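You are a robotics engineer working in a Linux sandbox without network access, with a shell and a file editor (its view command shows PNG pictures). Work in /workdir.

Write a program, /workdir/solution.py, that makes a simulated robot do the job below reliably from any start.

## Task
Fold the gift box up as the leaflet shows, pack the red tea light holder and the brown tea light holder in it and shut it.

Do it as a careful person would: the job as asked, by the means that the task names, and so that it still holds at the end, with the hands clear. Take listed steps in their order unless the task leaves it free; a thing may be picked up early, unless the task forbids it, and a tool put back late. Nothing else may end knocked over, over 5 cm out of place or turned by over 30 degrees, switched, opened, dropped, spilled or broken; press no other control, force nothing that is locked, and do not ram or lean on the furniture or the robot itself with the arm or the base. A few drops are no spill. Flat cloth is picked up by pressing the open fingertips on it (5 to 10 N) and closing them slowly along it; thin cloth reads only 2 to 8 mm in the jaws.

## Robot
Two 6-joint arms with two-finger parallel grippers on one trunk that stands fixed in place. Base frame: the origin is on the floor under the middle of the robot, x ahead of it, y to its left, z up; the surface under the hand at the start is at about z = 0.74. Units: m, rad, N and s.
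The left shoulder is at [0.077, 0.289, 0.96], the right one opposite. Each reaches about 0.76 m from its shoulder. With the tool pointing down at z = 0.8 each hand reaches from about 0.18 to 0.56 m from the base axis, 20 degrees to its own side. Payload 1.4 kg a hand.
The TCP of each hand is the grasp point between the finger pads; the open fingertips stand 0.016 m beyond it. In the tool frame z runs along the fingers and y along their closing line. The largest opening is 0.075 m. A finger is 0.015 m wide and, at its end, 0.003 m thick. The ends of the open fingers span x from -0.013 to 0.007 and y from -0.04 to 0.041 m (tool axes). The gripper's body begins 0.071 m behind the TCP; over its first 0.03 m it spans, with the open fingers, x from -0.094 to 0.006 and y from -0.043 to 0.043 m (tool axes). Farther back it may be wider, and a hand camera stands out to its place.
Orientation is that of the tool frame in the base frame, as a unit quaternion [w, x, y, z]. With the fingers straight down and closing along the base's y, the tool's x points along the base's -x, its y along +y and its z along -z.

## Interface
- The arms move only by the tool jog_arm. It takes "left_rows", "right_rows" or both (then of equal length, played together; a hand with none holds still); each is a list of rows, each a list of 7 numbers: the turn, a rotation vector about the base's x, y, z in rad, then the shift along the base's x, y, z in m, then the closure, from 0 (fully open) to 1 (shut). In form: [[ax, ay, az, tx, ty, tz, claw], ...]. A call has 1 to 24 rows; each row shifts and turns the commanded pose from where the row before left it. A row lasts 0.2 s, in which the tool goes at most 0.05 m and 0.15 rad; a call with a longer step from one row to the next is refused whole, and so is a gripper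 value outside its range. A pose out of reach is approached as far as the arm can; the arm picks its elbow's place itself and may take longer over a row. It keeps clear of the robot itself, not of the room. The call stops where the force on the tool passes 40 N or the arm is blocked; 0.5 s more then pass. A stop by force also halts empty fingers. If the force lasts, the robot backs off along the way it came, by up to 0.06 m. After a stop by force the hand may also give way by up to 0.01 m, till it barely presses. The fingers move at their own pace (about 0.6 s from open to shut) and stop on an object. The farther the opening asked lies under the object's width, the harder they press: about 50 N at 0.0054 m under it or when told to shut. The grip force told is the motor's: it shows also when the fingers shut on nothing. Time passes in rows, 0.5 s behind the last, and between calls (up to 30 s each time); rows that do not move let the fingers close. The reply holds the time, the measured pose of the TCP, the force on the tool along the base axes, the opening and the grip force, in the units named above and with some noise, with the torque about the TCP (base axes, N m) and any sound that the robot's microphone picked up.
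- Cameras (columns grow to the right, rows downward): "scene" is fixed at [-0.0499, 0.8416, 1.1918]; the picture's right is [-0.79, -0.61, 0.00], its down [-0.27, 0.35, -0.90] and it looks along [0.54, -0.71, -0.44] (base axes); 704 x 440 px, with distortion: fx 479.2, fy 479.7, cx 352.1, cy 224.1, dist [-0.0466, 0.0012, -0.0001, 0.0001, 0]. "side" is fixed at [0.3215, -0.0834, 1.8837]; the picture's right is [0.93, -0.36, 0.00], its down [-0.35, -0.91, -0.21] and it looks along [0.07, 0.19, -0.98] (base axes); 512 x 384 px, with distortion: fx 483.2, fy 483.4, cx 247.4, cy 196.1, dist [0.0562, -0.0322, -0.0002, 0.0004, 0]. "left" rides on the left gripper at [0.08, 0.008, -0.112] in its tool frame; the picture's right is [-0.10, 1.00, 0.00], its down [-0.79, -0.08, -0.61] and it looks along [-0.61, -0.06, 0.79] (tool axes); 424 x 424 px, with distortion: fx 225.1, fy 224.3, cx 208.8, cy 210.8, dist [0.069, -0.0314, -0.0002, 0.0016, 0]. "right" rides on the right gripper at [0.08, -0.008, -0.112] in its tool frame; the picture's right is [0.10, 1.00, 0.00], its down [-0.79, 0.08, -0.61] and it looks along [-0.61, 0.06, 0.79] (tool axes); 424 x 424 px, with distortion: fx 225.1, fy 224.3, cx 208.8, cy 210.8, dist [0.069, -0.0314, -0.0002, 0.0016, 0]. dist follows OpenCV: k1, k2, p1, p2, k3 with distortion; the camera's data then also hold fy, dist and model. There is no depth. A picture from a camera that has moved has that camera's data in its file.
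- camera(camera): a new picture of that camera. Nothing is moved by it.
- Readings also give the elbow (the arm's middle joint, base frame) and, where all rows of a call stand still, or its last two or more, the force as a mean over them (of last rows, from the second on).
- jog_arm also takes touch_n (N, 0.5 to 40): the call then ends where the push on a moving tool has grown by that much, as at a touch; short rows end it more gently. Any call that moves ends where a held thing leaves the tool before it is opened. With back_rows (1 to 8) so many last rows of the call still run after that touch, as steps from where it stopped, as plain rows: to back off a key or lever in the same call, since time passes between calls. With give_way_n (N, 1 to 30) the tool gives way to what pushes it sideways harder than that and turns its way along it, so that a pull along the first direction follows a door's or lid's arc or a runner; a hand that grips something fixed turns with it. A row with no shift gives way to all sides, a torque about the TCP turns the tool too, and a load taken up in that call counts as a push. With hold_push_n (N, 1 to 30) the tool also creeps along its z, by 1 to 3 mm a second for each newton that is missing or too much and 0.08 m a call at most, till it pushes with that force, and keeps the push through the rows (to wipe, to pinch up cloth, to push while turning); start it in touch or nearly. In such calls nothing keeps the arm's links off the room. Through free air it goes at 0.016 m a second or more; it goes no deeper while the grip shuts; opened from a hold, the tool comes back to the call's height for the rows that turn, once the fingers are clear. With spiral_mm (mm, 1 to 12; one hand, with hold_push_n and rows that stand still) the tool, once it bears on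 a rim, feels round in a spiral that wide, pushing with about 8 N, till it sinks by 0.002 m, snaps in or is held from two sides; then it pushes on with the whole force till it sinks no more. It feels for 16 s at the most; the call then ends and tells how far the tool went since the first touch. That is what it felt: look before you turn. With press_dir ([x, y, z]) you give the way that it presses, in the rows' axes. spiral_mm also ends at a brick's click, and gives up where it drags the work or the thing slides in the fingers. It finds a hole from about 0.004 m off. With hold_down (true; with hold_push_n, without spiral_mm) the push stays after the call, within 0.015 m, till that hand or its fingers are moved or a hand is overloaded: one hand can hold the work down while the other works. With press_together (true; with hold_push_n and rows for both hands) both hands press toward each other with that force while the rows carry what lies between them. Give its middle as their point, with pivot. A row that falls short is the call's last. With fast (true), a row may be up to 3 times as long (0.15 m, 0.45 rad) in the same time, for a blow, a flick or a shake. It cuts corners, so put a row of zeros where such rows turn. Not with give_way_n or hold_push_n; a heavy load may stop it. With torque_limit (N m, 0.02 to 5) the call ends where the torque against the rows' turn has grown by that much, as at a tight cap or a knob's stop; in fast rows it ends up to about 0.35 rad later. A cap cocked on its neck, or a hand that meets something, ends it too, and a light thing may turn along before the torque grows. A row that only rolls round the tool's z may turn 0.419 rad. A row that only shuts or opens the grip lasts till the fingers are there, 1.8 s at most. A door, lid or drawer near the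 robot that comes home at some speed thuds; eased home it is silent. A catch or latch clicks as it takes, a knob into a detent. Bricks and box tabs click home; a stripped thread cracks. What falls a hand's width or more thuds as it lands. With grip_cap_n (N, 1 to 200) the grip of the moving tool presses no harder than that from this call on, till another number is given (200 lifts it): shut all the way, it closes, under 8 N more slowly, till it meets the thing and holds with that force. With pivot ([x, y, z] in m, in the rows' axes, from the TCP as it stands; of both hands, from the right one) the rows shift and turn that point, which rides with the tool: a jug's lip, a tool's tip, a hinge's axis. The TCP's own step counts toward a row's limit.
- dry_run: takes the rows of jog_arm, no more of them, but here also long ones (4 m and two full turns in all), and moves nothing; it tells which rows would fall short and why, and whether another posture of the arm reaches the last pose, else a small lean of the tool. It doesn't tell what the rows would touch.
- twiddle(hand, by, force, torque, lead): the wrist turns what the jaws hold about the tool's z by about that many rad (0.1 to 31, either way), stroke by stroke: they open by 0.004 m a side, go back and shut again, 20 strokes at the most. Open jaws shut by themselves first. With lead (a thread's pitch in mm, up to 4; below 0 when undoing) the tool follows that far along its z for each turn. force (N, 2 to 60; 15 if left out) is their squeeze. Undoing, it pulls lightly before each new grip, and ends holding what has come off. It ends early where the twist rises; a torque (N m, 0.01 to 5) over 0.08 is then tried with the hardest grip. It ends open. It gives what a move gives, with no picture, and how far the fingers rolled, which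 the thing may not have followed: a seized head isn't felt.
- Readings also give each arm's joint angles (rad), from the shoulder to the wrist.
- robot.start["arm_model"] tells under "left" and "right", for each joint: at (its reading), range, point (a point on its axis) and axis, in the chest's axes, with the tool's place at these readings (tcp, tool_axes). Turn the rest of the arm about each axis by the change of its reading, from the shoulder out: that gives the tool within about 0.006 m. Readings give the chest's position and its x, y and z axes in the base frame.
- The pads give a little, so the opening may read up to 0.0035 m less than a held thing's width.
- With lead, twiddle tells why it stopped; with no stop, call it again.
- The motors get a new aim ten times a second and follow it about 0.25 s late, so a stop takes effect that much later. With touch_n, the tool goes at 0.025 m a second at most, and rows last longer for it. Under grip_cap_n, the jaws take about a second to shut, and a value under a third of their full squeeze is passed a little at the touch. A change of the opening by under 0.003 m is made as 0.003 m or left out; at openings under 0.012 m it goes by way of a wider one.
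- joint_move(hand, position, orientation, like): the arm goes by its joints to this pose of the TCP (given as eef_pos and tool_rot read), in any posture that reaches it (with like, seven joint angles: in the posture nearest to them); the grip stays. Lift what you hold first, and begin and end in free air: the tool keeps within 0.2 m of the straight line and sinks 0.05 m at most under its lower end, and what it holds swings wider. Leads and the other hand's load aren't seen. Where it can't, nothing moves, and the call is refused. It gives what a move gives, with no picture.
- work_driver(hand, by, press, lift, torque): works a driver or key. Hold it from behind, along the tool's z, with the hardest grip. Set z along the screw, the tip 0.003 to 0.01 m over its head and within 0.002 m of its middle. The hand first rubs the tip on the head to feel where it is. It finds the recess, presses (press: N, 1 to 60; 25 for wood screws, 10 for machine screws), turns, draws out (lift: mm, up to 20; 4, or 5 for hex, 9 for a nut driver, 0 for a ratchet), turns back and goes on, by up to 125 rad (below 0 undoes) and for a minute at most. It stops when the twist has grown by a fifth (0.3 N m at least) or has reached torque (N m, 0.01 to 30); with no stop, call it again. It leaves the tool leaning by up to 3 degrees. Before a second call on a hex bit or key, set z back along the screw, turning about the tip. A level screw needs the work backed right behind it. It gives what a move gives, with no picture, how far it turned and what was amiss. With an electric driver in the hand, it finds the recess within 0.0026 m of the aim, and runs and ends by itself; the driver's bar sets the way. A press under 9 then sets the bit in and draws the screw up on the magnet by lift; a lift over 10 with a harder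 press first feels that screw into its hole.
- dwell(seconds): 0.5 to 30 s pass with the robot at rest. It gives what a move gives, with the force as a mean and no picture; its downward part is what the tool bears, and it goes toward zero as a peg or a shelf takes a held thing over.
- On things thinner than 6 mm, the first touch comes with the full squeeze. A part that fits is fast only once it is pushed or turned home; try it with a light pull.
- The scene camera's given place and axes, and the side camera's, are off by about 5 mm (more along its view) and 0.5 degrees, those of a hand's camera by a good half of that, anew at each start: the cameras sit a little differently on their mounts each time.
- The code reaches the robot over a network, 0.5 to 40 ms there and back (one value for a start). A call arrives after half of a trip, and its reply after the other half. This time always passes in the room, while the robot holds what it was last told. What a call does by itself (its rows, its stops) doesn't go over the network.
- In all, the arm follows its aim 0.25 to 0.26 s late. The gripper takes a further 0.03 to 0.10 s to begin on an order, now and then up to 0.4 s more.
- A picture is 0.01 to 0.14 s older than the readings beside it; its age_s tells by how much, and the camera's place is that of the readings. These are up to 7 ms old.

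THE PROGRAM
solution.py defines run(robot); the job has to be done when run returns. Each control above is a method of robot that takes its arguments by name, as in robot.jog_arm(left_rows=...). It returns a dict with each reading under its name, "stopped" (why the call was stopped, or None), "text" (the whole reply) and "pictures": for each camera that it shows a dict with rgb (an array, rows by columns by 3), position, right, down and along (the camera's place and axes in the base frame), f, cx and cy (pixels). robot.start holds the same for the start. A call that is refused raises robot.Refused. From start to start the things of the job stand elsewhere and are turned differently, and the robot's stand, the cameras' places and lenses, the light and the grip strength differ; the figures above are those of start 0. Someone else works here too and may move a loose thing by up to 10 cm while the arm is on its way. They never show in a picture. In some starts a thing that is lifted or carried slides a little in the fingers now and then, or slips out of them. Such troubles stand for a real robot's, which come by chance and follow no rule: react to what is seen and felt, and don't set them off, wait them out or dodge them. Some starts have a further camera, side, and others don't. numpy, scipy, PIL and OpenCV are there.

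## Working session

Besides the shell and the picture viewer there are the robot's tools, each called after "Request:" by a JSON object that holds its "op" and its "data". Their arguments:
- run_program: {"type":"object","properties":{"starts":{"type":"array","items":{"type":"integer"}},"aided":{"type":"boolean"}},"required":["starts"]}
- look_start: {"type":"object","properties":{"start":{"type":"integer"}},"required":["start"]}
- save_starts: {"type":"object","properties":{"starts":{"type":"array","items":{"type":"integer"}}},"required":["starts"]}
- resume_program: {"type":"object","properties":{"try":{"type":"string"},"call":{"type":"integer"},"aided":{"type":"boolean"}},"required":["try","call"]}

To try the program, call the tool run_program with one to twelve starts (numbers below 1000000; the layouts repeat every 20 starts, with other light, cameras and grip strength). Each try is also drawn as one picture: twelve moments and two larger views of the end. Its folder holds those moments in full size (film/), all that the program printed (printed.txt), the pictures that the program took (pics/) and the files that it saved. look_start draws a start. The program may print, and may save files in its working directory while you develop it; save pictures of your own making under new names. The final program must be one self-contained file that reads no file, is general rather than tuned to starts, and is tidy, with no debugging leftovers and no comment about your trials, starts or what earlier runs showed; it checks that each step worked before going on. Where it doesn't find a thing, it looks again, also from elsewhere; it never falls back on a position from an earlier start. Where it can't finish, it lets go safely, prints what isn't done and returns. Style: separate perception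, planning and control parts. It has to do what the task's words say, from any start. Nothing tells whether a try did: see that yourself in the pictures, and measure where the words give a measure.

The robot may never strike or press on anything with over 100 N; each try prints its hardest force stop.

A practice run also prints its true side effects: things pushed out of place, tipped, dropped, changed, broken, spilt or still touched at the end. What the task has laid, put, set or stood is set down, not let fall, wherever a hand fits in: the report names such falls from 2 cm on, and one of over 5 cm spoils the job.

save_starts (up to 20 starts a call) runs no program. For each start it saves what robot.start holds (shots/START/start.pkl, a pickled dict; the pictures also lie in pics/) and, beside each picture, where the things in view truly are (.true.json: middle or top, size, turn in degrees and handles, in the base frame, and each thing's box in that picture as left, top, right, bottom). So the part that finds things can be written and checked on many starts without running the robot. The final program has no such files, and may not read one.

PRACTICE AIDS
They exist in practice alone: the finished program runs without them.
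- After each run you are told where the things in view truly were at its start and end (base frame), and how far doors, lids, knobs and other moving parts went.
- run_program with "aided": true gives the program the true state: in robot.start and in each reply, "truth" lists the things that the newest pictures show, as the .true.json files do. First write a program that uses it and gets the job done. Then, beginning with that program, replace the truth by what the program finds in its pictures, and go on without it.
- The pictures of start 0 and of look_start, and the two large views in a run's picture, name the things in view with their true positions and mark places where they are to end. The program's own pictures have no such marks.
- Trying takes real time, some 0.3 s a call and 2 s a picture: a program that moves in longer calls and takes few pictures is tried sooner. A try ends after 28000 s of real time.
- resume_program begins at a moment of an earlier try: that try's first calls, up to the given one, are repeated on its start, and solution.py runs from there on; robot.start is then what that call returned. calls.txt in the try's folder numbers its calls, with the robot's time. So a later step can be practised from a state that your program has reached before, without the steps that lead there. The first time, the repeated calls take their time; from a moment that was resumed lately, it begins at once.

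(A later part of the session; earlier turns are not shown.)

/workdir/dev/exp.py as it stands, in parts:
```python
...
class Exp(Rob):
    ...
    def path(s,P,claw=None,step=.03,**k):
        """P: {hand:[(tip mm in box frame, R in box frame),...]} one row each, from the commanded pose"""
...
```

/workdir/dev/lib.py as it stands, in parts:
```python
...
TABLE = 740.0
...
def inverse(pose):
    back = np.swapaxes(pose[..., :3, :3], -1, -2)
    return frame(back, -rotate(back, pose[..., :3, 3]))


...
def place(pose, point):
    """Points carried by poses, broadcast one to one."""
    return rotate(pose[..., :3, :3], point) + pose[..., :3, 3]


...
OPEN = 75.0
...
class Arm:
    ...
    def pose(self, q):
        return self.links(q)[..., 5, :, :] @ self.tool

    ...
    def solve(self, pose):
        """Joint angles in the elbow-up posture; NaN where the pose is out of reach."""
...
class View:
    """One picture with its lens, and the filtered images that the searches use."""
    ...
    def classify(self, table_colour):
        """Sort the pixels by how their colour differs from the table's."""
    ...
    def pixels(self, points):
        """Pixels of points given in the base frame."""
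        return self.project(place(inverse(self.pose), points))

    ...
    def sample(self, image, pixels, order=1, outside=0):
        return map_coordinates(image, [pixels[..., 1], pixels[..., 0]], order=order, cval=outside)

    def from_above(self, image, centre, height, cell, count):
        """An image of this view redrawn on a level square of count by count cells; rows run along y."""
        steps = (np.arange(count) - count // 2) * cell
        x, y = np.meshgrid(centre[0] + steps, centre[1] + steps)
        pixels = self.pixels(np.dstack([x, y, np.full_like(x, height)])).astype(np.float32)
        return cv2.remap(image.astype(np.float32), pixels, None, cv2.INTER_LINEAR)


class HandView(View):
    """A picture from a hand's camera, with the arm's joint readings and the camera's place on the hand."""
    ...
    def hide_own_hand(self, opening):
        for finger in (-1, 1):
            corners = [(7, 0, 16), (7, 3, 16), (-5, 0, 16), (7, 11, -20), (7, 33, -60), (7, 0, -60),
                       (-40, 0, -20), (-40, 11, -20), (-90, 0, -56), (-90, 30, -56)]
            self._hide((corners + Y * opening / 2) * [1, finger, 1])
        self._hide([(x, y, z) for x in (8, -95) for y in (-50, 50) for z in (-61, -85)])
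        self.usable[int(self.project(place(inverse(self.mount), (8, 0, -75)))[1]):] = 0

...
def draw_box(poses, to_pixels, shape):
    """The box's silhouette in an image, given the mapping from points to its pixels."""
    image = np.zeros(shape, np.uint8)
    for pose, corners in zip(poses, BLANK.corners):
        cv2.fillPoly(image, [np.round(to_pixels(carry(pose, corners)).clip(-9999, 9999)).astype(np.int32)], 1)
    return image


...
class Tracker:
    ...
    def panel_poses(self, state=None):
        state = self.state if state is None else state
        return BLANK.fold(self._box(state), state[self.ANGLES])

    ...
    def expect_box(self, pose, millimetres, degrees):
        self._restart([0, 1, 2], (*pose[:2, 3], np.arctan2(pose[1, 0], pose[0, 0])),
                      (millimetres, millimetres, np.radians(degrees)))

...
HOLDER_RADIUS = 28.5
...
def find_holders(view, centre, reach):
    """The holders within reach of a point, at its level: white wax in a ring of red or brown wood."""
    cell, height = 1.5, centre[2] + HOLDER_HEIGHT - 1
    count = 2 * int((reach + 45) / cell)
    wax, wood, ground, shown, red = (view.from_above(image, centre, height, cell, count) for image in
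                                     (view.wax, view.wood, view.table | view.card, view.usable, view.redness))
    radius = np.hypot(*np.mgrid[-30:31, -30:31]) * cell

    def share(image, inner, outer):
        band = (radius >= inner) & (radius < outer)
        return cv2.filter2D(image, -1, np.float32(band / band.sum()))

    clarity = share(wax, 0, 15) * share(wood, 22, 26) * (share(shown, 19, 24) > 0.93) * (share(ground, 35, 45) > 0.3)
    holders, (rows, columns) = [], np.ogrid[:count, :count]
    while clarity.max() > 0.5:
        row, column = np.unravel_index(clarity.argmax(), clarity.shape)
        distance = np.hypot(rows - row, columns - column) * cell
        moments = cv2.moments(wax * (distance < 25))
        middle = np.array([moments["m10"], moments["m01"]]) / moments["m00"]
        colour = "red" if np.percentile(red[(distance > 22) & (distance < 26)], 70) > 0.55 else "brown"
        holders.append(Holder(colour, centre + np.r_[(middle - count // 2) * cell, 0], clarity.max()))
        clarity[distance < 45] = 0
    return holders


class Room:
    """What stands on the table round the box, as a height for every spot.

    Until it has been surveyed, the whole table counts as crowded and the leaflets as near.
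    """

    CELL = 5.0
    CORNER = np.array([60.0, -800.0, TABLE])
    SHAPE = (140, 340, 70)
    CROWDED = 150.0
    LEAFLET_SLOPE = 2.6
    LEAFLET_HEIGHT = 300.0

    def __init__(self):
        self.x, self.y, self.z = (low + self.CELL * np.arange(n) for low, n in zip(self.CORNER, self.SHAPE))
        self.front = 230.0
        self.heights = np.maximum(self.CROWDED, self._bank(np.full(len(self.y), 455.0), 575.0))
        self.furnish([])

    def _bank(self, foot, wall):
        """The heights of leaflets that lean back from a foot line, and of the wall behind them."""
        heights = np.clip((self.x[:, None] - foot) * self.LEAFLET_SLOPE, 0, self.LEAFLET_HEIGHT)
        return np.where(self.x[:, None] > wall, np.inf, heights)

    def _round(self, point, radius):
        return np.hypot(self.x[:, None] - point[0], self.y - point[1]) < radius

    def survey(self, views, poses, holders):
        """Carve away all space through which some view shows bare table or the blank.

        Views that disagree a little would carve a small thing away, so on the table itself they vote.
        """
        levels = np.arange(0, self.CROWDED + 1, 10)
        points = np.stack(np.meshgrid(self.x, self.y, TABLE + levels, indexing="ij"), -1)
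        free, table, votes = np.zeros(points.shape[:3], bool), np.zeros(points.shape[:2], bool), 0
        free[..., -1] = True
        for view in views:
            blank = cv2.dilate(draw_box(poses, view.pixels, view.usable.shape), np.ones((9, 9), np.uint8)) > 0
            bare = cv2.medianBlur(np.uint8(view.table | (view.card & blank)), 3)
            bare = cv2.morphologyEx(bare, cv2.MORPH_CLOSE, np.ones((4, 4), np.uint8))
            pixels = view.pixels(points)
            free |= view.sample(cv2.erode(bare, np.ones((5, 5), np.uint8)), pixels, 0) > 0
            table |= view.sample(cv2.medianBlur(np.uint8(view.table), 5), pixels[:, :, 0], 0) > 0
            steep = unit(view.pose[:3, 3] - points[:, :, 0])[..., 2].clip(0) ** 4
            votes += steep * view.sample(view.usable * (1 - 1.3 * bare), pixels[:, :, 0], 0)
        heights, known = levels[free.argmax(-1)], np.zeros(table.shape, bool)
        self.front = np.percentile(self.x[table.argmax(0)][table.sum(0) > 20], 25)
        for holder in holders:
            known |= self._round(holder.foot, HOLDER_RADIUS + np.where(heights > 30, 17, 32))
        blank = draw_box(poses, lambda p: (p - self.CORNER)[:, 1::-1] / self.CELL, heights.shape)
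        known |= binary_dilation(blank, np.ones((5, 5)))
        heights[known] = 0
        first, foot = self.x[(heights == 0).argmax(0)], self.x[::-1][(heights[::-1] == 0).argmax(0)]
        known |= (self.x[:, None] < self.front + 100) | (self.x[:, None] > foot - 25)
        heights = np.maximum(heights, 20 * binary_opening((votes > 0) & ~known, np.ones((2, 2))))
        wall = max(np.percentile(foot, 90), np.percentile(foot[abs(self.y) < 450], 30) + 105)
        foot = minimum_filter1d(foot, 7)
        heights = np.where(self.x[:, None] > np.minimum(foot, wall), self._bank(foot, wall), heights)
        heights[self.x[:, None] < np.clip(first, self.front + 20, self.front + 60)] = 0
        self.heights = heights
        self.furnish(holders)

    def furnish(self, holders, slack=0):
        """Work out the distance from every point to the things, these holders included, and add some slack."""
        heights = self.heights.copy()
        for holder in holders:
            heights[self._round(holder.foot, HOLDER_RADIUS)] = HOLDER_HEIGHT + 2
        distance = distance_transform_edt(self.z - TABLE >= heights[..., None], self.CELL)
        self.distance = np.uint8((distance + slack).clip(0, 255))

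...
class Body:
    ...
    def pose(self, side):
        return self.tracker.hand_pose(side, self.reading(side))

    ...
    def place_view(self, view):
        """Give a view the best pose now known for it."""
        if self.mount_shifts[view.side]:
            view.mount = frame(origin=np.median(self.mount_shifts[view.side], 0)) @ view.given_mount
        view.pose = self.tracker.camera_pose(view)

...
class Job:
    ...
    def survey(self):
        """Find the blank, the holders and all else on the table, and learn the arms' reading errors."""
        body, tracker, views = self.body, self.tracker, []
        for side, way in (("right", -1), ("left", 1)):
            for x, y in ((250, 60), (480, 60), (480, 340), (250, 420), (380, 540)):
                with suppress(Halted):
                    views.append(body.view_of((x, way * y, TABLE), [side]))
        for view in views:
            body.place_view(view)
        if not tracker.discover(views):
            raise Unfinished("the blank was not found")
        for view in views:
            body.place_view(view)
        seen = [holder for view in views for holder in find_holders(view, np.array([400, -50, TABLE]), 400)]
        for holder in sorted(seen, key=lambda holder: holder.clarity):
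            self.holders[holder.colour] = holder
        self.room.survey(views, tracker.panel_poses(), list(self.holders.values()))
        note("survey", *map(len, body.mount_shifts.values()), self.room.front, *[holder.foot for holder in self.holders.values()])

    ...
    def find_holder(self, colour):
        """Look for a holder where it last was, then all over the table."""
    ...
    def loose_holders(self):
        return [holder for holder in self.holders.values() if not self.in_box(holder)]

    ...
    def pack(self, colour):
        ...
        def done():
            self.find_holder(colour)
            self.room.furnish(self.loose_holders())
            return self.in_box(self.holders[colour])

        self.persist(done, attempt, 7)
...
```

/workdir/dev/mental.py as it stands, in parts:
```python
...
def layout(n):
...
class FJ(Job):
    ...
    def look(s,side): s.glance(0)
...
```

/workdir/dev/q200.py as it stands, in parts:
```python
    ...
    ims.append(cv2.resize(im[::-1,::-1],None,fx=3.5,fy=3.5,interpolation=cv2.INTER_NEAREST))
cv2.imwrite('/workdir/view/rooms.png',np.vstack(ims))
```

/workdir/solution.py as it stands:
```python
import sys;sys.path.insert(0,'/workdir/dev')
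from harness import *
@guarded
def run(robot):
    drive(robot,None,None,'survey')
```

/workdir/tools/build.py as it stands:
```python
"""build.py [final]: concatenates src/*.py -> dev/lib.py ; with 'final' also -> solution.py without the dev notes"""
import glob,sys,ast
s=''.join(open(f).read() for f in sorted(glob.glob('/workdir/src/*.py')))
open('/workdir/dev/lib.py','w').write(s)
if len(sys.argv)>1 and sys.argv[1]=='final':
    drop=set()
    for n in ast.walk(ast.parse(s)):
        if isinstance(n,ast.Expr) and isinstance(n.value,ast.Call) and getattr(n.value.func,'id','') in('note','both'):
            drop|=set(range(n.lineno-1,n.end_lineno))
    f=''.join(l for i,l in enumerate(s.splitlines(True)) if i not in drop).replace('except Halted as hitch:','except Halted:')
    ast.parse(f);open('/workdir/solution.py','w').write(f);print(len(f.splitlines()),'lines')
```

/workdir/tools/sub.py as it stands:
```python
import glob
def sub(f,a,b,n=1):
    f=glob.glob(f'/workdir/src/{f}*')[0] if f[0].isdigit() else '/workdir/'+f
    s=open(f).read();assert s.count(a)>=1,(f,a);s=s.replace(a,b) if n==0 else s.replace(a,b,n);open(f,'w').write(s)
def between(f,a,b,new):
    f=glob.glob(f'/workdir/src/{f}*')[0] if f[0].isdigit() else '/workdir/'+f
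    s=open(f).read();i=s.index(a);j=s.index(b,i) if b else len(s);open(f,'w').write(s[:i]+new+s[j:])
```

```bash
cd /workdir && cat > dev/sv.py <<'E'
"""offline re-survey from the pictures of earlier aided runs"""
import sys;sys.path.insert(0,'/workdir/dev')
from harness import *
import glob,json,re
from PIL import Image
from mental import layout
RUNS=[d for b in ('121','126','133','137') for d in sorted(glob.glob(f'/workdir/runs/{b}_start*'))]
def load(d):
    ck=(glob.glob(d+'/ck20.pkl')+glob.glob(d+'/ck21.pkl'))[0]
    j,n,tr=pickle.load(open(ck,'rb'));b=j.body;views=[]
    fs=sorted(f for f in glob.glob(d+'/pics/*.png') if re.search(r'/0(0[1-9]|[12]\d)_(left|right)',f))
    for side in ('right','left'):
        for f in [f for f in fs if side in f][:5]:
            pic=json.load(open(f[:-3]+'json'));pic['rgb']=np.array(Image.open(f).convert('RGB'))
            hand=View(pic).pose@inverse(b.lenses[side].given_mount)
            v=HandView(pic,side,b.arms[side].solve(hand),hand)
            if np.isnan(v.reading).any(): continue
            b.place_view(v);v.hide_own_hand(OPEN)
            v.classify(np.median(b.table_colours[side],0));views.append(v)
    return j,views,int(d.split('start')[1])
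E
tail -25 dev/mental.py | cut -c1-220; cat > dev/q1.py <<'E'
from sv import *
from multiprocessing import Pool
def f(d):
    j,views,s=load(d);box,hs,dd,_=layout(s%20)
    seen=[(k,h) for k,v in enumerate(views) for h in find_holders(v,np.array([400,-50,TABLE]),400)]
    return f'{s} {len(views)} true '+' '.join(str(h[:2].round()) for h in hs)+' | '+' '.join(f'{k}{h.colour[0]}({h.foot[0]:.0f},{h.foot[1]:.0f}){h.clarity:.2f}' for k,h in sorted(seen,key=lambda x:x[1].foot[0]))
with Pool(4) as P:
    for l in P.imap(f,RUNS): print(l[:260])
E
cd dev && nproc && timeout 500 python3 q1.py
```

```text
    class R: start=pickle.load(open(f'/workdir/shots/{n}/start.pkl','rb'))
    j=FJ(R);box,hs,d,leaf=layout(n);e=EXTRA.get(str(n),{})
    d=np.array(e['d']) if 'd' in e else d;hs=hs+[np.r_[h,0] for h in e.get('h',[])]
    j.tracker.expect_box(frame(spin(Z,box['yaw']),np.array(box['centre'])*1000),1,1);r=j.room;r.front=132+d[0]
    ly=leaf[0][1] if leaf else box['centre'][1]*1000+60
    foot=np.where((abs(r.y-ly)<215)|(r.y<-190+d[1]),468+d[0],610+d[0]);h=r._bank(foot,580+d[0])
    for x,y,rad,hh in [(335,-193,28,65),(225,-193,33,35),(255,-288,28,50),(355,-288,12,30),(405,-408,35,150)]+[(290,642+60*k,20,130) for k in range(4)]+[(195,677+60*k,18,60) for k in range(4)]+[(400,700,65,50)]:
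        h=np.maximum(h,r._round(np.array([x,y])+d,rad)*hh)
    r.heights=h;j.holders={c:Holder(c,np.r_[p[:2],TABLE],1) for c,p in zip(('red','brown'),hs)};r.furnish(list(j.holders.values()));j.look(0)
    return j
def walk(n):
    LOG.clear();t=time.time()
    try:
        j=make(n);j.survey=lambda:0
        for tag,(_,step) in zip('- S S T E E E E R W W P B H H D x x'.split(),j.steps()): LOG.append(tag+':');step()
    except Unfinished as e: LOG.append('UNFINISHED '+str(e))
    except Exception: LOG.append(traceback.format_exc()[-500:])
    return f'{n} ({time.time()-t:.0f}s) '+' '.join(LOG[1:]).replace(': ',':')
if __name__=='__main__':
    if sys.argv[1]=='list':
        for n in range(20):
            b,h,d,l=layout(n);print(n,[x[:2] for x in h],d,[x[:2] for x in l])
    else:
        from multiprocessing import Pool
        for o in Pool(1).imap(walk,range(20) if sys.argv[1]=='all' else map(int,sys.argv[1:])): print(o,flush=True)
2
121 10 true [ 224. -110.] [ 432. -137.] | 0r(226,-109)1.00 5r(227,-114)1.00 3b(423,-151)0.73 1b(435,-139)0.96 2b(437,-143)0.92
124 10 true [357. -89.] [ 524. -117.] | 5r(339,-90)1.00 3r(340,-99)1.00 0r(341,-88)1.00 2r(344,-94)1.00 1r(344,-89)1.00 0b(505,-116)0.66 1b(509,-118)0.76 6b(509,-117)0.85
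127 10 true [193. -68.] [ 313. -106.] | 0r(179,-61)1.00 5r(180,-67)1.00 3b(288,-108)0.86 4b(290,-114)0.81 0b(299,-95)0.95 2b(300,-103)0.97 5b(301,-101)0.94 1b(302,-96)1.00
140 10 true [ 436. -120.] [593. -68.] | 0r(415,-117)1.00 3r(419,-119)0.86 1r(419,-118)1.00 2r(421,-119)1.00 6r(424,-129)1.00 0b(570,-65)0.65 1b(574,-66)0.75 6b(582,-76)0.68
141 10 true [ 224. -110.] [ 432. -137.] | 0r(224,-110)1.00 5r(226,-115)1.00 3b(420,-151)0.72 1b(434,-140)0.92 2b(436,-145)0.90 6b(439,-145)0.64
160 10 true [ 436. -120.] [593. -68.] | 0r(411,-116)1.00 3r(414,-120)1.00 1r(416,-115)1.00 2r(418,-120)1.00 6r(420,-129)1.00 0b(563,-65)0.51 1b(571,-64)0.62 6b(578,-77)0.85
161 10 true [ 224. -110.] [ 432. -137.] | 0r(225,-110)1.00 5r(226,-114)1.00 3b(422,-148)0.51 1b(435,-141)0.97 2b(435,-144)0.94
181 10 true [ 224. -110.] [ 432. -137.] | 0r(224,-109)1.00 5r(224,-115)1.00 3b(421,-150)0.67 1b(434,-139)0.96 2b(435,-144)0.91 6b(435,-145)0.75
176 10 true [ 388. -309.] [ 286. -263.] | 3b(285,-255)0.95 5b(285,-266)0.89 0b(286,-257)1.00 4b(288,-255)0.89 2b(289,-257)0.83 3r(386,-299)0.89 5r(389,-310)0.99 0r(389,-301)1.00 1r(390,-300)1.00 2r(392,-302)1.00
177 10 true [ 337. -318.] [ 532. -251.] | 3r(323,-311)1.00 5r(323,-318)1.00 0r(324,-310)1.00 4r(325,-312)1.00 2r(326,-313)1.00 1r(328,-311)0.51 2b(520,-244)0.74 6b(524,-248)0.91
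178 10 true [ 339. -146.] [ 245. -201.] | 5b(233,-215)0.95 0b(235,-202)0.99 3b(237,-205)0.93 4b(238,-205)0.60 5r(329,-160)1.00 0r(330,-149)1.00 3r(331,-153)1.00 4r(333,-153)0.97 2r(334,-152)1.00 1r(334,-149)1.00
179 10 true [ 383. -224.] [ 497. -266.] | 5r(353,-238)1.00 2r(354,-241)1.00 1r(355,-238)1.00 2b(466,-288)0.87 6b(466,-280)0.76
182 10 true [250. -86.] [ 476. -152.] | 0r(246,-80)1.00 5r(248,-89)1.00 1b(473,-134)0.85 6b(483,-148)0.95
183 10 true [ 494. -187.] [ 284. -315.] | 3b(283,-303)0.96 4b(286,-304)0.96 9b(481,-158)0.89 1r(491,-168)0.61 5r(491,-180)0.89 2r(493,-172)1.00 6r(495,-177)1.00
184 10 true [357. -89.] [ 524. -117.] | 3r(340,-103)1.00 0r(342,-89)1.00 1r(346,-89)1.00 2r(347,-97)1.00 0b(505,-116)0.64 1b(510,-118)0.75 6b(511,-117)0.86
185 10 true [ 197. -238.] [ 354. -233.] | 0r(190,-233)1.00 0b(346,-225)0.96 3b(347,-226)0.80 1b(348,-226)0.99 5b(349,-236)0.83 2b(350,-228)0.99 4b(351,-226)0.84
186 10 true [348. -36.] [ 361. -128.] | 0r(340,-36)1.00 5r(341,-39)1.00 3r(341,-36)0.85 2r(343,-37)1.00 1r(343,-36)1.00 4r(344,-35)1.00 0b(352,-128)0.85 5b(352,-131)0.84 3b(353,-129)0.80 1b(355,-128)0.99 4b(355,-129)0.70 2b(355,-129)0.97
187 10 true [193. -68.] [ 313. -106.] | 5r(178,-65)1.00 0r(179,-60)1.00 3b(290,-107)0.87 4b(291,-110)0.84 5b(299,-99)0.86 0b(300,-94)0.97 2b(301,-100)0.98 1b(302,-95)1.00
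188 10 true [288. -94.] [373.   3.] | 4b(277,-108)0.51 3r(277,-99)1.00 0r(278,-86)1.00 5r(281,-98)1.00 0b(358,10)0.77 2b(362,0)0.87 5b(363,3)0.87 1b(363,10)0.84 6b(366,4)1.00
189 10 true [246. -50.] [456. -96.] | 0r(232,-46)1.00 5r(233,-57)1.00 8b(438,-98)0.68 0b(441,-96)0.74 1b(444,-96)0.88 6b(449,-108)0.95
190 10 true [249. -44.] [464. -34.] | 0r(240,-46)1.00 5r(240,-50)1.00 3b(439,-51)0.55 8b(445,-26)0.69 0b(453,-35)0.63 5b(454,-37)0.70 1b(456,-34)0.91 6b(459,-36)0.97
191 10 true [ 292. -126.] [ 441. -125.] | 3r(276,-125)1.00 0r(277,-124)1.00 4r(279,-126)0.83 1r(280,-125)0.83 5r(283,-138)1.00 3b(422,-124)0.54 0b(425,-122)0.78 9b(427,-125)0.63 1b(429,-124)0.93 2b(429,-127)0.87 6b(439,-132)0.97
192 10 true [ 281. -300.] [ 558. -246.] | 5r(270,-305)1.00 0r(271,-294)1.00 3r(271,-296)1.00 4r(274,-295)1.00 6b(549,-244)0.88 2b(550,-242)0.82
193 10 true [ 283. -149.] [ 451. -105.] | 5r(270,-147)1.00 0r(270,-146)1.00 3r(272,-150)1.00 4r(275,-150)1.00 2r(276,-148)1.00 0b(434,-99)0.70 3b(434,-106)0.68 1b(438,-98)0.92 6b(440,-97)0.97 2b(441,-103)0.84
194 10 true [ 598. -157.] [ 385. -173.] | 5b(390,-168)0.76 1b(394,-159)0.98 3b(395,-161)0.75 2b(398,-163)0.95 1r(601,-137)0.99 8b(602,-139)0.72 6r(607,-144)1.00 2r(607,-142)1.00
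195 10 true [ 296. -259.] [ 489. -215.] | 3r(295,-264)1.00 0r(297,-264)1.00 4r(298,-263)1.00 5r(300,-274)1.00 2r(300,-265)1.00 1b(494,-221)0.82 2b(495,-225)0.80 6b(497,-228)0.90
196 10 true [ 388. -309.] [ 286. -263.] | 3b(283,-254)0.90 4b(285,-255)0.90 0b(287,-257)0.99 5b(287,-276)0.90 2b(287,-257)0.91 4r(386,-300)0.62 1r(390,-298)1.00 2r(390,-302)1.00 0r(391,-301)1.00 5r(393,-322)1.00
197 10 true [ 337. -318.] [ 532. -251.] | 3r(322,-312)1.00 5r(324,-325)1.00 0r(324,-311)1.00 4r(325,-312)1.00 2r(326,-314)1.00 6b(521,-249)0.88 2b(521,-247)0.77
198 10 true [ 339. -146.] [ 245. -201.] | 0b(231,-203)0.99 5b(231,-215)0.94 3b(233,-204)0.95 4b(235,-206)0.95 0r(326,-150)1.00 5r(327,-161)1.00 3r(327,-152)1.00 1r(328,-151)1.00 4r(330,-154)1.00 2r(331,-152)1.00
199 10 true [ 383. -224.] [ 497. -266.] | 2r(354,-241)1.00 1r(356,-240)1.00 5r(357,-248)1.00 2b(466,-288)0.87 6b(473,-296)0.92
202 10 true [250. -86.] [ 476. -152.] | 0r(246,-79)1.00 5r(250,-87)1.00 1b(473,-133)0.85 2b(479,-138)0.81 6b(484,-142)0.91
207 10 true [193. -68.] [ 313. -106.] | 0r(179,-61)1.00 5r(181,-65)1.00 3b(288,-110)0.83 4b(291,-116)0.75 0b(299,-94)0.95 5b(301,-99)0.92 2b(302,-103)0.98 1b(302,-96)1.00
200 10 true [ 436. -120.] [593. -68.] | 0r(415,-119)1.00 3r(417,-121)1.00 9b(418,-121)0.53 1r(418,-118)1.00 2r(420,-121)1.00 6r(423,-127)1.00 0b(568,-67)0.54 1b(573,-67)0.72 6b(579,-74)0.73
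208 10 true [288. -94.] [373.   3.] | 0r(279,-87)1.00 5r(279,-96)1.00 3r(280,-101)1.00 4r(281,-106)1.00 0b(359,10)0.82 9b(360,11)0.72 5b(362,5)0.88 1b(364,9)0.99 2b(365,1)0.87 6b(367,6)1.00
```

```bash
cd /workdir/dev && cat > q2.py <<'E'
from sv import *
from multiprocessing import Pool
def f(d):
    j,views,s=load(d);box,hs,dd,_=layout(s%20);out=[]
    for k,v in enumerate(views):
        for h in find_holders(v,np.array([400,-50,TABLE]),400):
            red=v.from_above(v.redness,h.foot,TABLE+HOLDER_HEIGHT-1,1.5,61);r=np.hypot(*np.mgrid[-30:31,-30:31])*1.5
            i=np.argmin([np.linalg.norm(x[:2]-h.foot[:2]) for x in hs])
            out.append((s,k,i,np.percentile(red[(r>22)&(r<26)],70),h.clarity))
    return out
with Pool(2) as P: A=np.array([x for l in P.imap(f,RUNS) for x in l])
np.set_printoptions(precision=2)
for s in np.unique(A[:,0]):
    a=A[A[:,0]==s];print(int(s),*[np.sort(a[a[:,2]==i,3]) for i in (0,1)])
E
timeout 500 python3 q2.py
```

```text
121 [0.76 0.83] [0.31 0.33 0.34]
124 [0.75 0.81 0.83 0.86 0.88] [0.28 0.31 0.32]
127 [0.67 0.78] [0.32 0.32 0.33 0.33 0.33 0.35]
140 [0.79 0.83 0.86 0.87 0.89] [0.26 0.29 0.33]
141 [0.75 0.83] [0.33 0.33 0.33 0.34]
160 [0.73 0.74 0.81 0.85 0.92] [0.26 0.29 0.31]
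161 [0.76 0.81] [0.33 0.33 0.35]
176 [0.72 0.79 0.86 0.87 0.88] [0.3  0.32 0.33 0.33 0.34]
177 [0.77 0.78 0.8  0.83 0.84 0.86] [0.3  0.35]
178 [0.75 0.79 0.8  0.81 0.86 0.87] [0.28 0.3  0.31 0.33]
179 [0.61 0.85 0.86] [0.31 0.32]
181 [0.74 0.82] [0.31 0.33 0.33 0.34]
182 [0.8  0.81] [0.33 0.34]
183 [0.48 0.66 0.8  0.86 0.88] [0.3  0.32]
184 [0.75 0.77 0.84 0.86] [0.24 0.28 0.33]
185 [0.74] [0.3  0.32 0.32 0.33 0.33 0.34]
186 [0.67 0.71 0.74 0.77 0.86 0.87] [0.29 0.3  0.3  0.3  0.32 0.33]
187 [0.7  0.77] [0.31 0.32 0.32 0.33 0.34 0.35]
188 [0.74 0.8  0.81 0.87] [0.27 0.31 0.34 0.34 0.34]
189 [0.75 0.78] [0.29 0.29 0.34 0.35]
190 [0.75 0.81] [0.27 0.27 0.31 0.31 0.32 0.35]
191 [0.8  0.8  0.81 0.81 0.87] [0.25 0.31 0.31 0.32 0.33 0.34]
192 [0.83 0.84 0.85 0.86] [0.3  0.33]
193 [0.82 0.84 0.84 0.85 0.87] [0.31 0.31 0.33 0.34 0.36]
194 [0.36 0.7  0.72 0.72] [0.27 0.32 0.34 0.34]
195 [0.8  0.8  0.81 0.81 0.85] [0.3  0.3  0.34]
196 [0.59 0.8  0.86 0.86 0.88] [0.28 0.3  0.32 0.33 0.33]
197 [0.79 0.81 0.81 0.83 0.88] [0.31 0.35]
198 [0.77 0.8  0.82 0.84 0.86 0.87] [0.29 0.31 0.32 0.33]
199 [0.72 0.83 0.85] [0.3  0.33]
200 [0.47 0.77 0.78 0.85 0.87 0.88] [0.27 0.29 0.3 ]
202 [0.74 0.78] [0.31 0.32 0.33]
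207 [0.68 0.79] [0.31 0.32 0.33 0.34 0.34 0.34]
208 [0.8  0.84 0.86 0.88] [0.28 0.3  0.31 0.34 0.34 0.35]
```

```bash
cd /workdir && PYTHONPATH=tools python3 - <<'E'
from sub import *
sub('40','''70) > 0.55 else "brown"''','''70) > 0.43 else "brown"''')
sub('40','''    return holders


class Room:''','''    return holders


def agreed_holders(sightings):
    """For each colour, the clearest sighting that is not outvoted by others at the same place."""
    def backing(holder):
        return sum(rival.clarity * (1 if rival.colour == holder.colour else -1) for rival in sightings
                   if np.linalg.norm(rival.foot - holder.foot) < 45)

    return {holder.colour: holder for holder in sorted(sightings, key=lambda seen: seen.clarity) if backing(holder) > 0}


class Room:''')
sub('70','''        for holder in sorted(seen, key=lambda holder: holder.clarity):
            self.holders[holder.colour] = holder
''','''        self.holders = agreed_holders(seen)
''')
E
python3 tools/build.py; cd dev; cat > q3.py <<'E'
from sv import *
def carve(self,views,poses):
    levels = np.arange(0, 201, 10)
    points = np.stack(np.meshgrid(self.x, self.y, TABLE + levels, indexing="ij"), -1)
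    free = np.zeros(points.shape[:3], bool)
    for view in views:
        blank = cv2.dilate(draw_box(poses, view.pixels, view.usable.shape), np.ones((9, 9), np.uint8)) > 0
        bare = cv2.medianBlur(np.uint8(view.table | (view.card & blank)), 3)
        bare = cv2.morphologyEx(bare, cv2.MORPH_CLOSE, np.ones((4, 4), np.uint8))
        free |= view.sample(cv2.erode(bare, np.ones((5, 5), np.uint8)), view.pixels(points), 0) > 0
    return free
ims=[]
for d in [r for r in RUNS if int(r.split('start')[1]) in (208,188,127,187,184,200,190,193)]:
    j,views,s=load(d);box,hs,dd,_=layout(s%20)
    free=carve(j.room,views,j.tracker.panel_poses())
    top=(20-(~free)[...,::-1].argmax(-1))*10*(~free).any(-1)
    h=np.minimum(j.room.heights,250)
    row=[]
    for m in (h,np.where(h>0,np.maximum(h,top),0),top):
        im=cv2.applyColorMap(np.uint8(m),cv2.COLORMAP_TURBO)
        if dd is not None:
            c=(np.array([405+dd[0],-408+dd[1],0])-Room.CORNER)/5; cv2.circle(im,(int(c[1]),int(c[0])),0,(255,255,255),-1)
        row.append(cv2.resize(im[10:125,30:190][::-1,::-1],None,fx=2,fy=2,interpolation=cv2.INTER_NEAREST))
    im=np.hstack(row);cv2.putText(im,str(s),(5,220),0,.6,(255,255,255));ims.append(im)
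cv2.imwrite('/workdir/view/rooms.png',np.hstack([np.vstack(ims[:4]),np.vstack(ims[4:])]))
E
timeout 500 python3 q3.py
```

```text
(no output)
```

View /workdir/view/rooms.png

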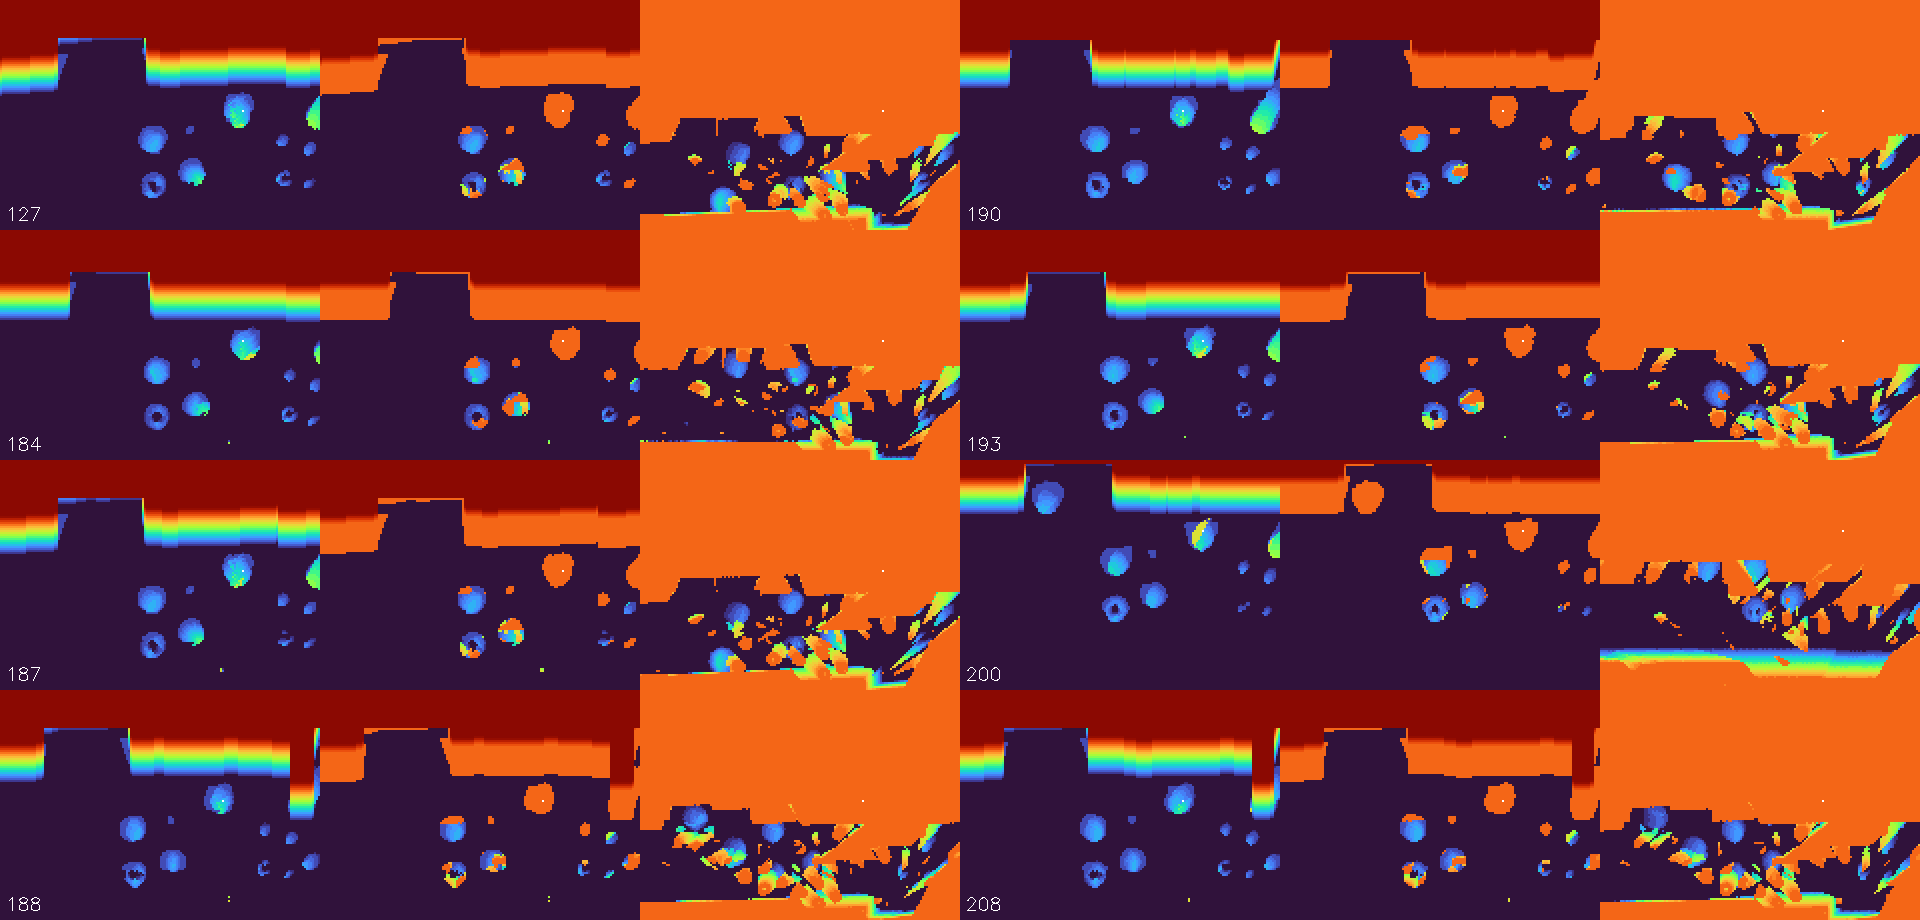

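```bash
cd /workdir && PYTHONPATH=tools python3 - <<'E'
from sub import *
sub('40','''    CROWDED = 150.0
''','''    CROWDED = 150.0
    SPIRE = 190.0
''')
sub('40','''        Views that disagree a little would carve a small thing away, so on the table itself they vote.
''','''        Views that disagree a little would carve a small thing away, so on the table itself they vote.
        They would also cut through a thin rod, so a broad thing with no free space seen above it counts as bearing one.
''')
sub('40','''        wall = max(np.percentile(foot, 90)''','''        heights[(distance_transform_edt(heights > 0, self.CELL) > 20) & ~free[..., -4:-1].any(-1)] = self.SPIRE
        wall = max(np.percentile(foot, 90)''')
sub('40','''    def furnish(self, holders, slack=0):''','''    def vacate(self, holder):
        """Take a holder off the heights, should the survey have mistaken it for some other thing."""
        if self.heights[self._round(holder.foot, 10)].all():
            self.heights[self._round(holder.foot, HOLDER_RADIUS + np.where(self.heights > 100, 0, 28))] = 0

    def furnish(self, holders, slack=0):''')
sub('70','''            self.find_holder(colour)
            self.room.furnish(self.loose_holders())
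            return self.in_box''','''            self.find_holder(colour)
            self.room.vacate(self.holders[colour])
            self.room.furnish(self.loose_holders())
            return self.in_box''')
E
python3 tools/build.py; cd dev; cat > q3.py <<'E'
from sv import *
from multiprocessing import Pool
def f(d):
    j,views,s=load(d);box,hs,dd,_=layout(s%20)
    seen=[h for v in views for h in find_holders(v,np.array([400,-50,TABLE]),400)]
    j.holders=agreed_holders(seen)
    j.room.survey(views,j.tracker.panel_poses(),list(j.holders.values()))
    im=cv2.applyColorMap(np.uint8(np.minimum(j.room.heights,250)),cv2.COLORMAP_TURBO)
    for h in j.holders.values():
        c=(h.foot-Room.CORNER)/5; cv2.circle(im,(int(c[1]),int(c[0])),5,(0,0,255) if h.colour=='red' else (255,255,255),1)
    im=np.ascontiguousarray(im[10:125,30:330][::-1,::-1]);cv2.putText(im,str(s),(100,110),0,.4,(255,255,255))
    pickle.dump(j,open(f'/tmp/job{s}.pkl','wb'))
    return im
with Pool(2) as P: ims=P.map(f,RUNS)
ims+=[0*ims[0]]*(-len(ims)%5)
cv2.imwrite('/workdir/view/rooms.png',np.vstack([np.hstack(ims[k:k+5]) for k in range(0,len(ims),5)]))
E
timeout 550 python3 q3.py
```

```text
(no output)
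```

View /workdir/view/rooms.png

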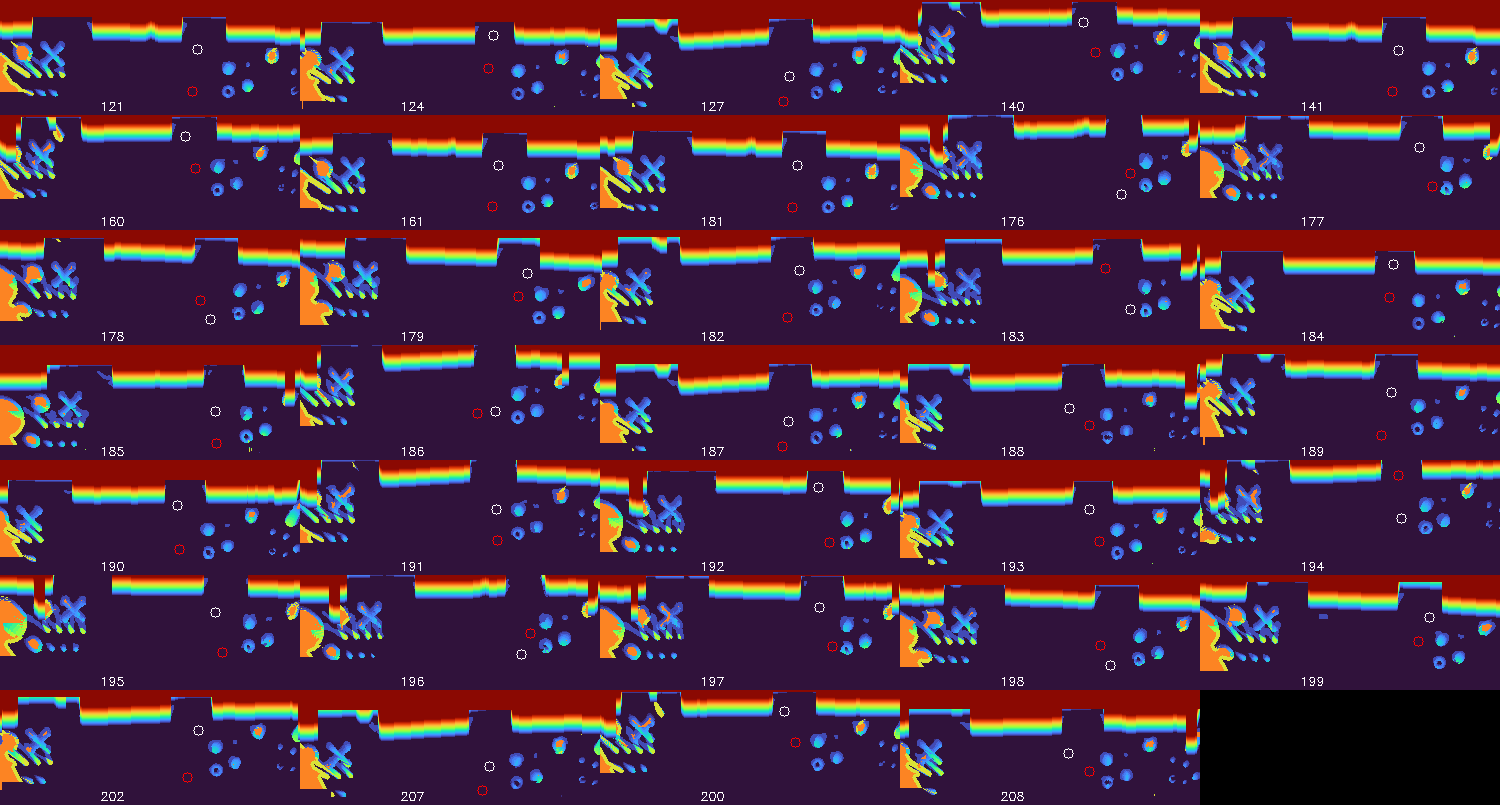

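```bash
cd /workdir && PYTHONPATH=tools python3 - <<'E'
from sub import *
sub('40','''        self.front = 230.0
''','''        self.front, self.backdrop = 230.0, False
''')
sub('40','''    def survey(self, views, poses, holders):''','''    def _shadow(self, holder, heights):
        """The spots that a holder covers or hides."""
        return self._round(holder.foot, HOLDER_RADIUS + np.where(heights > 30, 17, 32))

    def survey(self, views, poses, holders):''')
sub('40','''known |= self._round(holder.foot, HOLDER_RADIUS + np.where(heights > 30, 17, 32))''','''known |= self._shadow(holder, heights)''')
sub('40','''        heights = np.where(self.x[:, None] > np.minimum(foot, wall), self._bank(foot, wall), heights)
''','''        self.backdrop = self.x[:, None] > np.minimum(foot, wall)
        heights = np.where(self.backdrop, self._bank(foot, wall), heights)
''')
sub('40','''            self.heights[self._round(holder.foot, HOLDER_RADIUS + np.where(self.heights > 100, 0, 28))] = 0''','''            self.heights[self._shadow(holder, self.heights) & ~self.backdrop] = 0''')
sub('40','''self.front, self.backdrop = 230.0, False''','''self.front, self.backdrop = 230.0, np.zeros(self.SHAPE[:2], bool)''')
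E
python3 tools/build.py; cd dev; cat > q4.py <<'E'
import mental;from mental import *
def real(s):
    j=make0(s%20);r=pickle.load(open(f'/tmp/job{s}.pkl','rb'))
    j.room.heights,j.room.front,j.holders=r.room.heights,r.room.front,r.holders
    j.tracker.expect_box(r.tracker.box,1,1);j.room.furnish(list(j.holders.values()));j.look(0);return j
make0=mental.make;mental.make=real
from multiprocessing import Pool
for o in Pool(2).imap(walk,map(int,sys.argv[1:])): print(o,flush=True)
E
OMP_NUM_THREADS=1 timeout 560 python3 q4.py 208 207 184 190 200 191 186 193 | cut -c1-900
```

```text
208 (100s) S:l-0.3 l-0.3 l-0.3 <r0.7 p0 [ 405. -245.]> <r0.8 p0 [ 280. -370.]> [l>294,65,0] l0.8 S:[l>330,65,30] l0.8 T:r0.8 l1.0 E:r0.8 E:[l>312,65,15] r0.8 E:[l>366,32,15] l0.7 l0.8 l0.7 E:[l>276,65,30] l0.9 R:[l>330,98,15] r0.7 r0.4 W:[l>330,-34,15] l0.7 W:[l>294,263,-15] l0.7 P:l0.6 B:[l>348,98,-0] l0.4 H:<r0.9 p0 box> H:<r0.8 p0 box> D:l0.9 e 2199, in persist
    if done():
       ~~~~^^
  File "/workdir/dev/lib.py", line 2835, in lid_shut
    covered = not find_holders(self.body.view_of(middle, distances=(330, 380, 430)), middle, 90)
                  ~~~~~~~~~~~~^^^^^^^^^^^^^^^^^^^^^^^^^^^^^^^^^^^^^^^^^^^^^^^^^^^^^^^^^^^^^^^^^^
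  File "/workdir/dev/lib.py", line 918, in find_holders
    (view.wax, view.wood, view.table | view.card, view.usable, view.redness))
     ^^^^^^^^
AttributeError:'NoneType' object has no attribute 'wax'

207 (109s) S:l0.4 l0.4 l0.4 <r0.7 p0 [ 400. -295.]> <r0.4 p27 [ 250. -420.]> [l>276,-1,15] l0.8 S:[r>330,32,30] l0.8 T:r0.8 r1.0 E:r0.8 E:[r>276,65,15] r0.8 E:[r>366,-34,45] l0.5 [l>330,32,15] l0.8 E:l0.8 R:[l>312,98,15] r0.9 r0.4 W:[r>330,-67,15] l0.6 W:[l>348,-100,0] l0.3 l0.3 l0.3 P:l0.8 B:l0.4 H:<r0.6 p0 box> H:<r0.8 p-14 box> D:l0.7 e 2199, in persist
    if done():
       ~~~~^^
  File "/workdir/dev/lib.py", line 2835, in lid_shut
    covered = not find_holders(self.body.view_of(middle, distances=(330, 380, 430)), middle, 90)
                  ~~~~~~~~~~~~^^^^^^^^^^^^^^^^^^^^^^^^^^^^^^^^^^^^^^^^^^^^^^^^^^^^^^^^^^^^^^^^^^
  File "/workdir/dev/lib.py", line 918, in find_holders
    (view.wax, view.wood, view.table | view.card, view.usable, view.redness))
     ^^^^^^^^
AttributeError:'NoneType' object has no attribute 'wax'

184 (88s) S:l0.6 S:<r0.5 p-38 [ 400. -295.]> <r0.7 p0 [ 325. -395.]> [l>330,-1,30] l0.8 T:r0.8 r1.0 E:r0.8 E:[r>276,65,15] r0.8 E:[l>330,98,0] l0.8 E:[l>276,98,0] l0.8 R:[l>312,98,15] r0.8 r0.4 W:[l>240,230,-15] l0.8 W:[l>294,230,-15] l0.8 P:[l>348,164,-0] l0.9 B:[l>348,98,0] l0.5 H:<r0.9 p0 box> H:<r0.7 p-27 box> D:l0.9 e 2199, in persist
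    if done():
       ~~~~^^
  File "/workdir/dev/lib.py", line 2835, in lid_shut
    covered = not find_holders(self.body.view_of(middle, distances=(330, 380, 430)), middle, 90)
                  ~~~~~~~~~~~~^^^^^^^^^^^^^^^^^^^^^^^^^^^^^^^^^^^^^^^^^^^^^^^^^^^^^^^^^^^^^^^^^^
  File "/workdir/dev/lib.py", line 918, in find_holders
    (view.wax, view.wood, view.table | view.card, view.usable, view.redness))
     ^^^^^^^^
AttributeError:'NoneType' object has no attribute 'wax'

190 (96s) S:l0.5 S:<r0.6 p-27 [ 410. -245.]> <r0.8 p0 [ 260. -370.]> [l>348,65,15] l0.7 T:r0.8 r1.0 E:r0.8 E:[l>276,65,15] r0.8 E:[l>330,230,0] l0.8 E:[l>294,230,0] l0.8 R:[l>330,131,15] r0.7 [l>312,65,15] r0.4 W:[r>348,-34,15] l0.8 W:[l>294,263,-15] l0.7 P:l0.6 B:[l>348,98,-0] l0.4 H:<r1.0 p0 box> H:<r0.7 p-27 box> D:l0.9 e 2199, in persist
    if done():
       ~~~~^^
  File "/workdir/dev/lib.py", line 2835, in lid_shut
    covered = not find_holders(self.body.view_of(middle, distances=(330, 380, 430)), middle, 90)
                  ~~~~~~~~~~~~^^^^^^^^^^^^^^^^^^^^^^^^^^^^^^^^^^^^^^^^^^^^^^^^^^^^^^^^^^^^^^^^^^
  File "/workdir/dev/lib.py", line 918, in find_holders
    (view.wax, view.wood, view.table | view.card, view.usable, view.redness))
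     ^^^^^^^^
AttributeError:'NoneType' object has no attribute 'wax'

200 (66s) S:l1.0 S:l0.8 T:l0.8 l1.0 E:r0.8 E:[l>330,98,15] r0.8 E:[l>330,98,-0] l0.8 E:l0.8 R:r0.6 r0.2 W:l0.9 W:[l>366,131,0] l1.0 P:l0.9 B:[l>366,32,0] l0.5 H:<r1.0 p0 box> H:<r0.7 p-38 box> D:l1.0 e 2199, in persist
    if done():
       ~~~~^^
  File "/workdir/dev/lib.py", line 2835, in lid_shut
    covered = not find_holders(self.body.view_of(middle, distances=(330, 380, 430)), middle, 90)
                  ~~~~~~~~~~~~^^^^^^^^^^^^^^^^^^^^^^^^^^^^^^^^^^^^^^^^^^^^^^^^^^^^^^^^^^^^^^^^^^
  File "/workdir/dev/lib.py", line 918, in find_holders
    (view.wax, view.wood, view.table | view.card, view.usable, view.redness))
     ^^^^^^^^
AttributeError:'NoneType' object has no attribute 'wax'

191 (63s) S:l1.0 S:l0.9 T:l0.8 l1.0 E:r0.7 r0.8 E:[l>348,98,0] r0.8 E:l0.8 E:l0.8 R:r0.5 r0.3 W:l1.0 W:[l>366,131,0] l1.0 P:l0.9 B:[l>366,32,0] l0.5 H:<r1.0 p0 box> H:<r0.9 p-14 box> D:l1.0 e 2199, in persist
    if done():
       ~~~~^^
  File "/workdir/dev/lib.py", line 2835, in lid_shut
    covered = not find_holders(self.body.view_of(middle, distances=(330, 380, 430)), middle, 90)
                  ~~~~~~~~~~~~^^^^^^^^^^^^^^^^^^^^^^^^^^^^^^^^^^^^^^^^^^^^^^^^^^^^^^^^^^^^^^^^^^
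  File "/workdir/dev/lib.py", line 918, in find_holders
    (view.wax, view.wood, view.table | view.card, view.usable, view.redness))
     ^^^^^^^^
AttributeError:'NoneType' object has no attribute 'wax'

186 (72s) S:l0.9 S:l0.8 T:l0.8 l1.0 E:[l>366,197,45] r0.9 E:<r0.9 p0 [ 490. -170.]> <r0.8 p0 [ 290. -395.]> [l>348,98,-0] r0.8 E:l0.8 E:l0.8 R:r0.6 r0.3 W:l1.0 W:[l>384,65,0] l1.0 P:l0.9 B:l0.4 H:<r1.0 p0 box> H:<r0.9 p-14 box> D:l1.0 e 2199, in persist
    if done():
       ~~~~^^
  File "/workdir/dev/lib.py", line 2835, in lid_shut
    covered = not find_holders(self.body.view_of(middle, distances=(330, 380, 430)), middle, 90)
                  ~~~~~~~~~~~~^^^^^^^^^^^^^^^^^^^^^^^^^^^^^^^^^^^^^^^^^^^^^^^^^^^^^^^^^^^^^^^^^^
  File "/workdir/dev/lib.py", line 918, in find_holders
    (view.wax, view.wood, view.table | view.card, view.usable, view.redness))
     ^^^^^^^^
AttributeError:'NoneType' object has no attribute 'wax'

193 (103s) S:l-0.2 l-0.2 l-0.2 [l>276,98,-0] l0.6 S:<r0.7 p0 [ 255. -420.]> <r0.6 p14 [ 330. -395.]> [r>330,-1,30] l0.9 T:r0.8 r1.0 E:r0.8 E:[r>294,32,15] r0.8 E:[l>366,-1,15] l0.7 l0.7 l0.6 E:[l>312,32,15] l0.8 R:[l>312,98,15] r0.8 r0.4 W:[r>330,-34,15] l0.7 W:[l>294,230,-15] l0.6 P:l0.5 B:[l>348,131,-0] l0.4 H:<r0.3 p0 box> H:<r0.7 p-27 box> D:l0.9 e 2199, in persist
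    if done():
       ~~~~^^
  File "/workdir/dev/lib.py", line 2835, in lid_shut
    covered = not find_holders(self.body.view_of(middle, distances=(330, 380, 430)), middle, 90)
                  ~~~~~~~~~~~~^^^^^^^^^^^^^^^^^^^^^^^^^^^^^^^^^^^^^^^^^^^^^^^^^^^^^^^^^^^^^^^^^^
  File "/workdir/dev/lib.py", line 918, in find_holders
    (view.wax, view.wood, view.table | view.card, view.usable, view.redness))
     ^^^^^^^^
AttributeError:'NoneType' object has no attribute 'wax'
```

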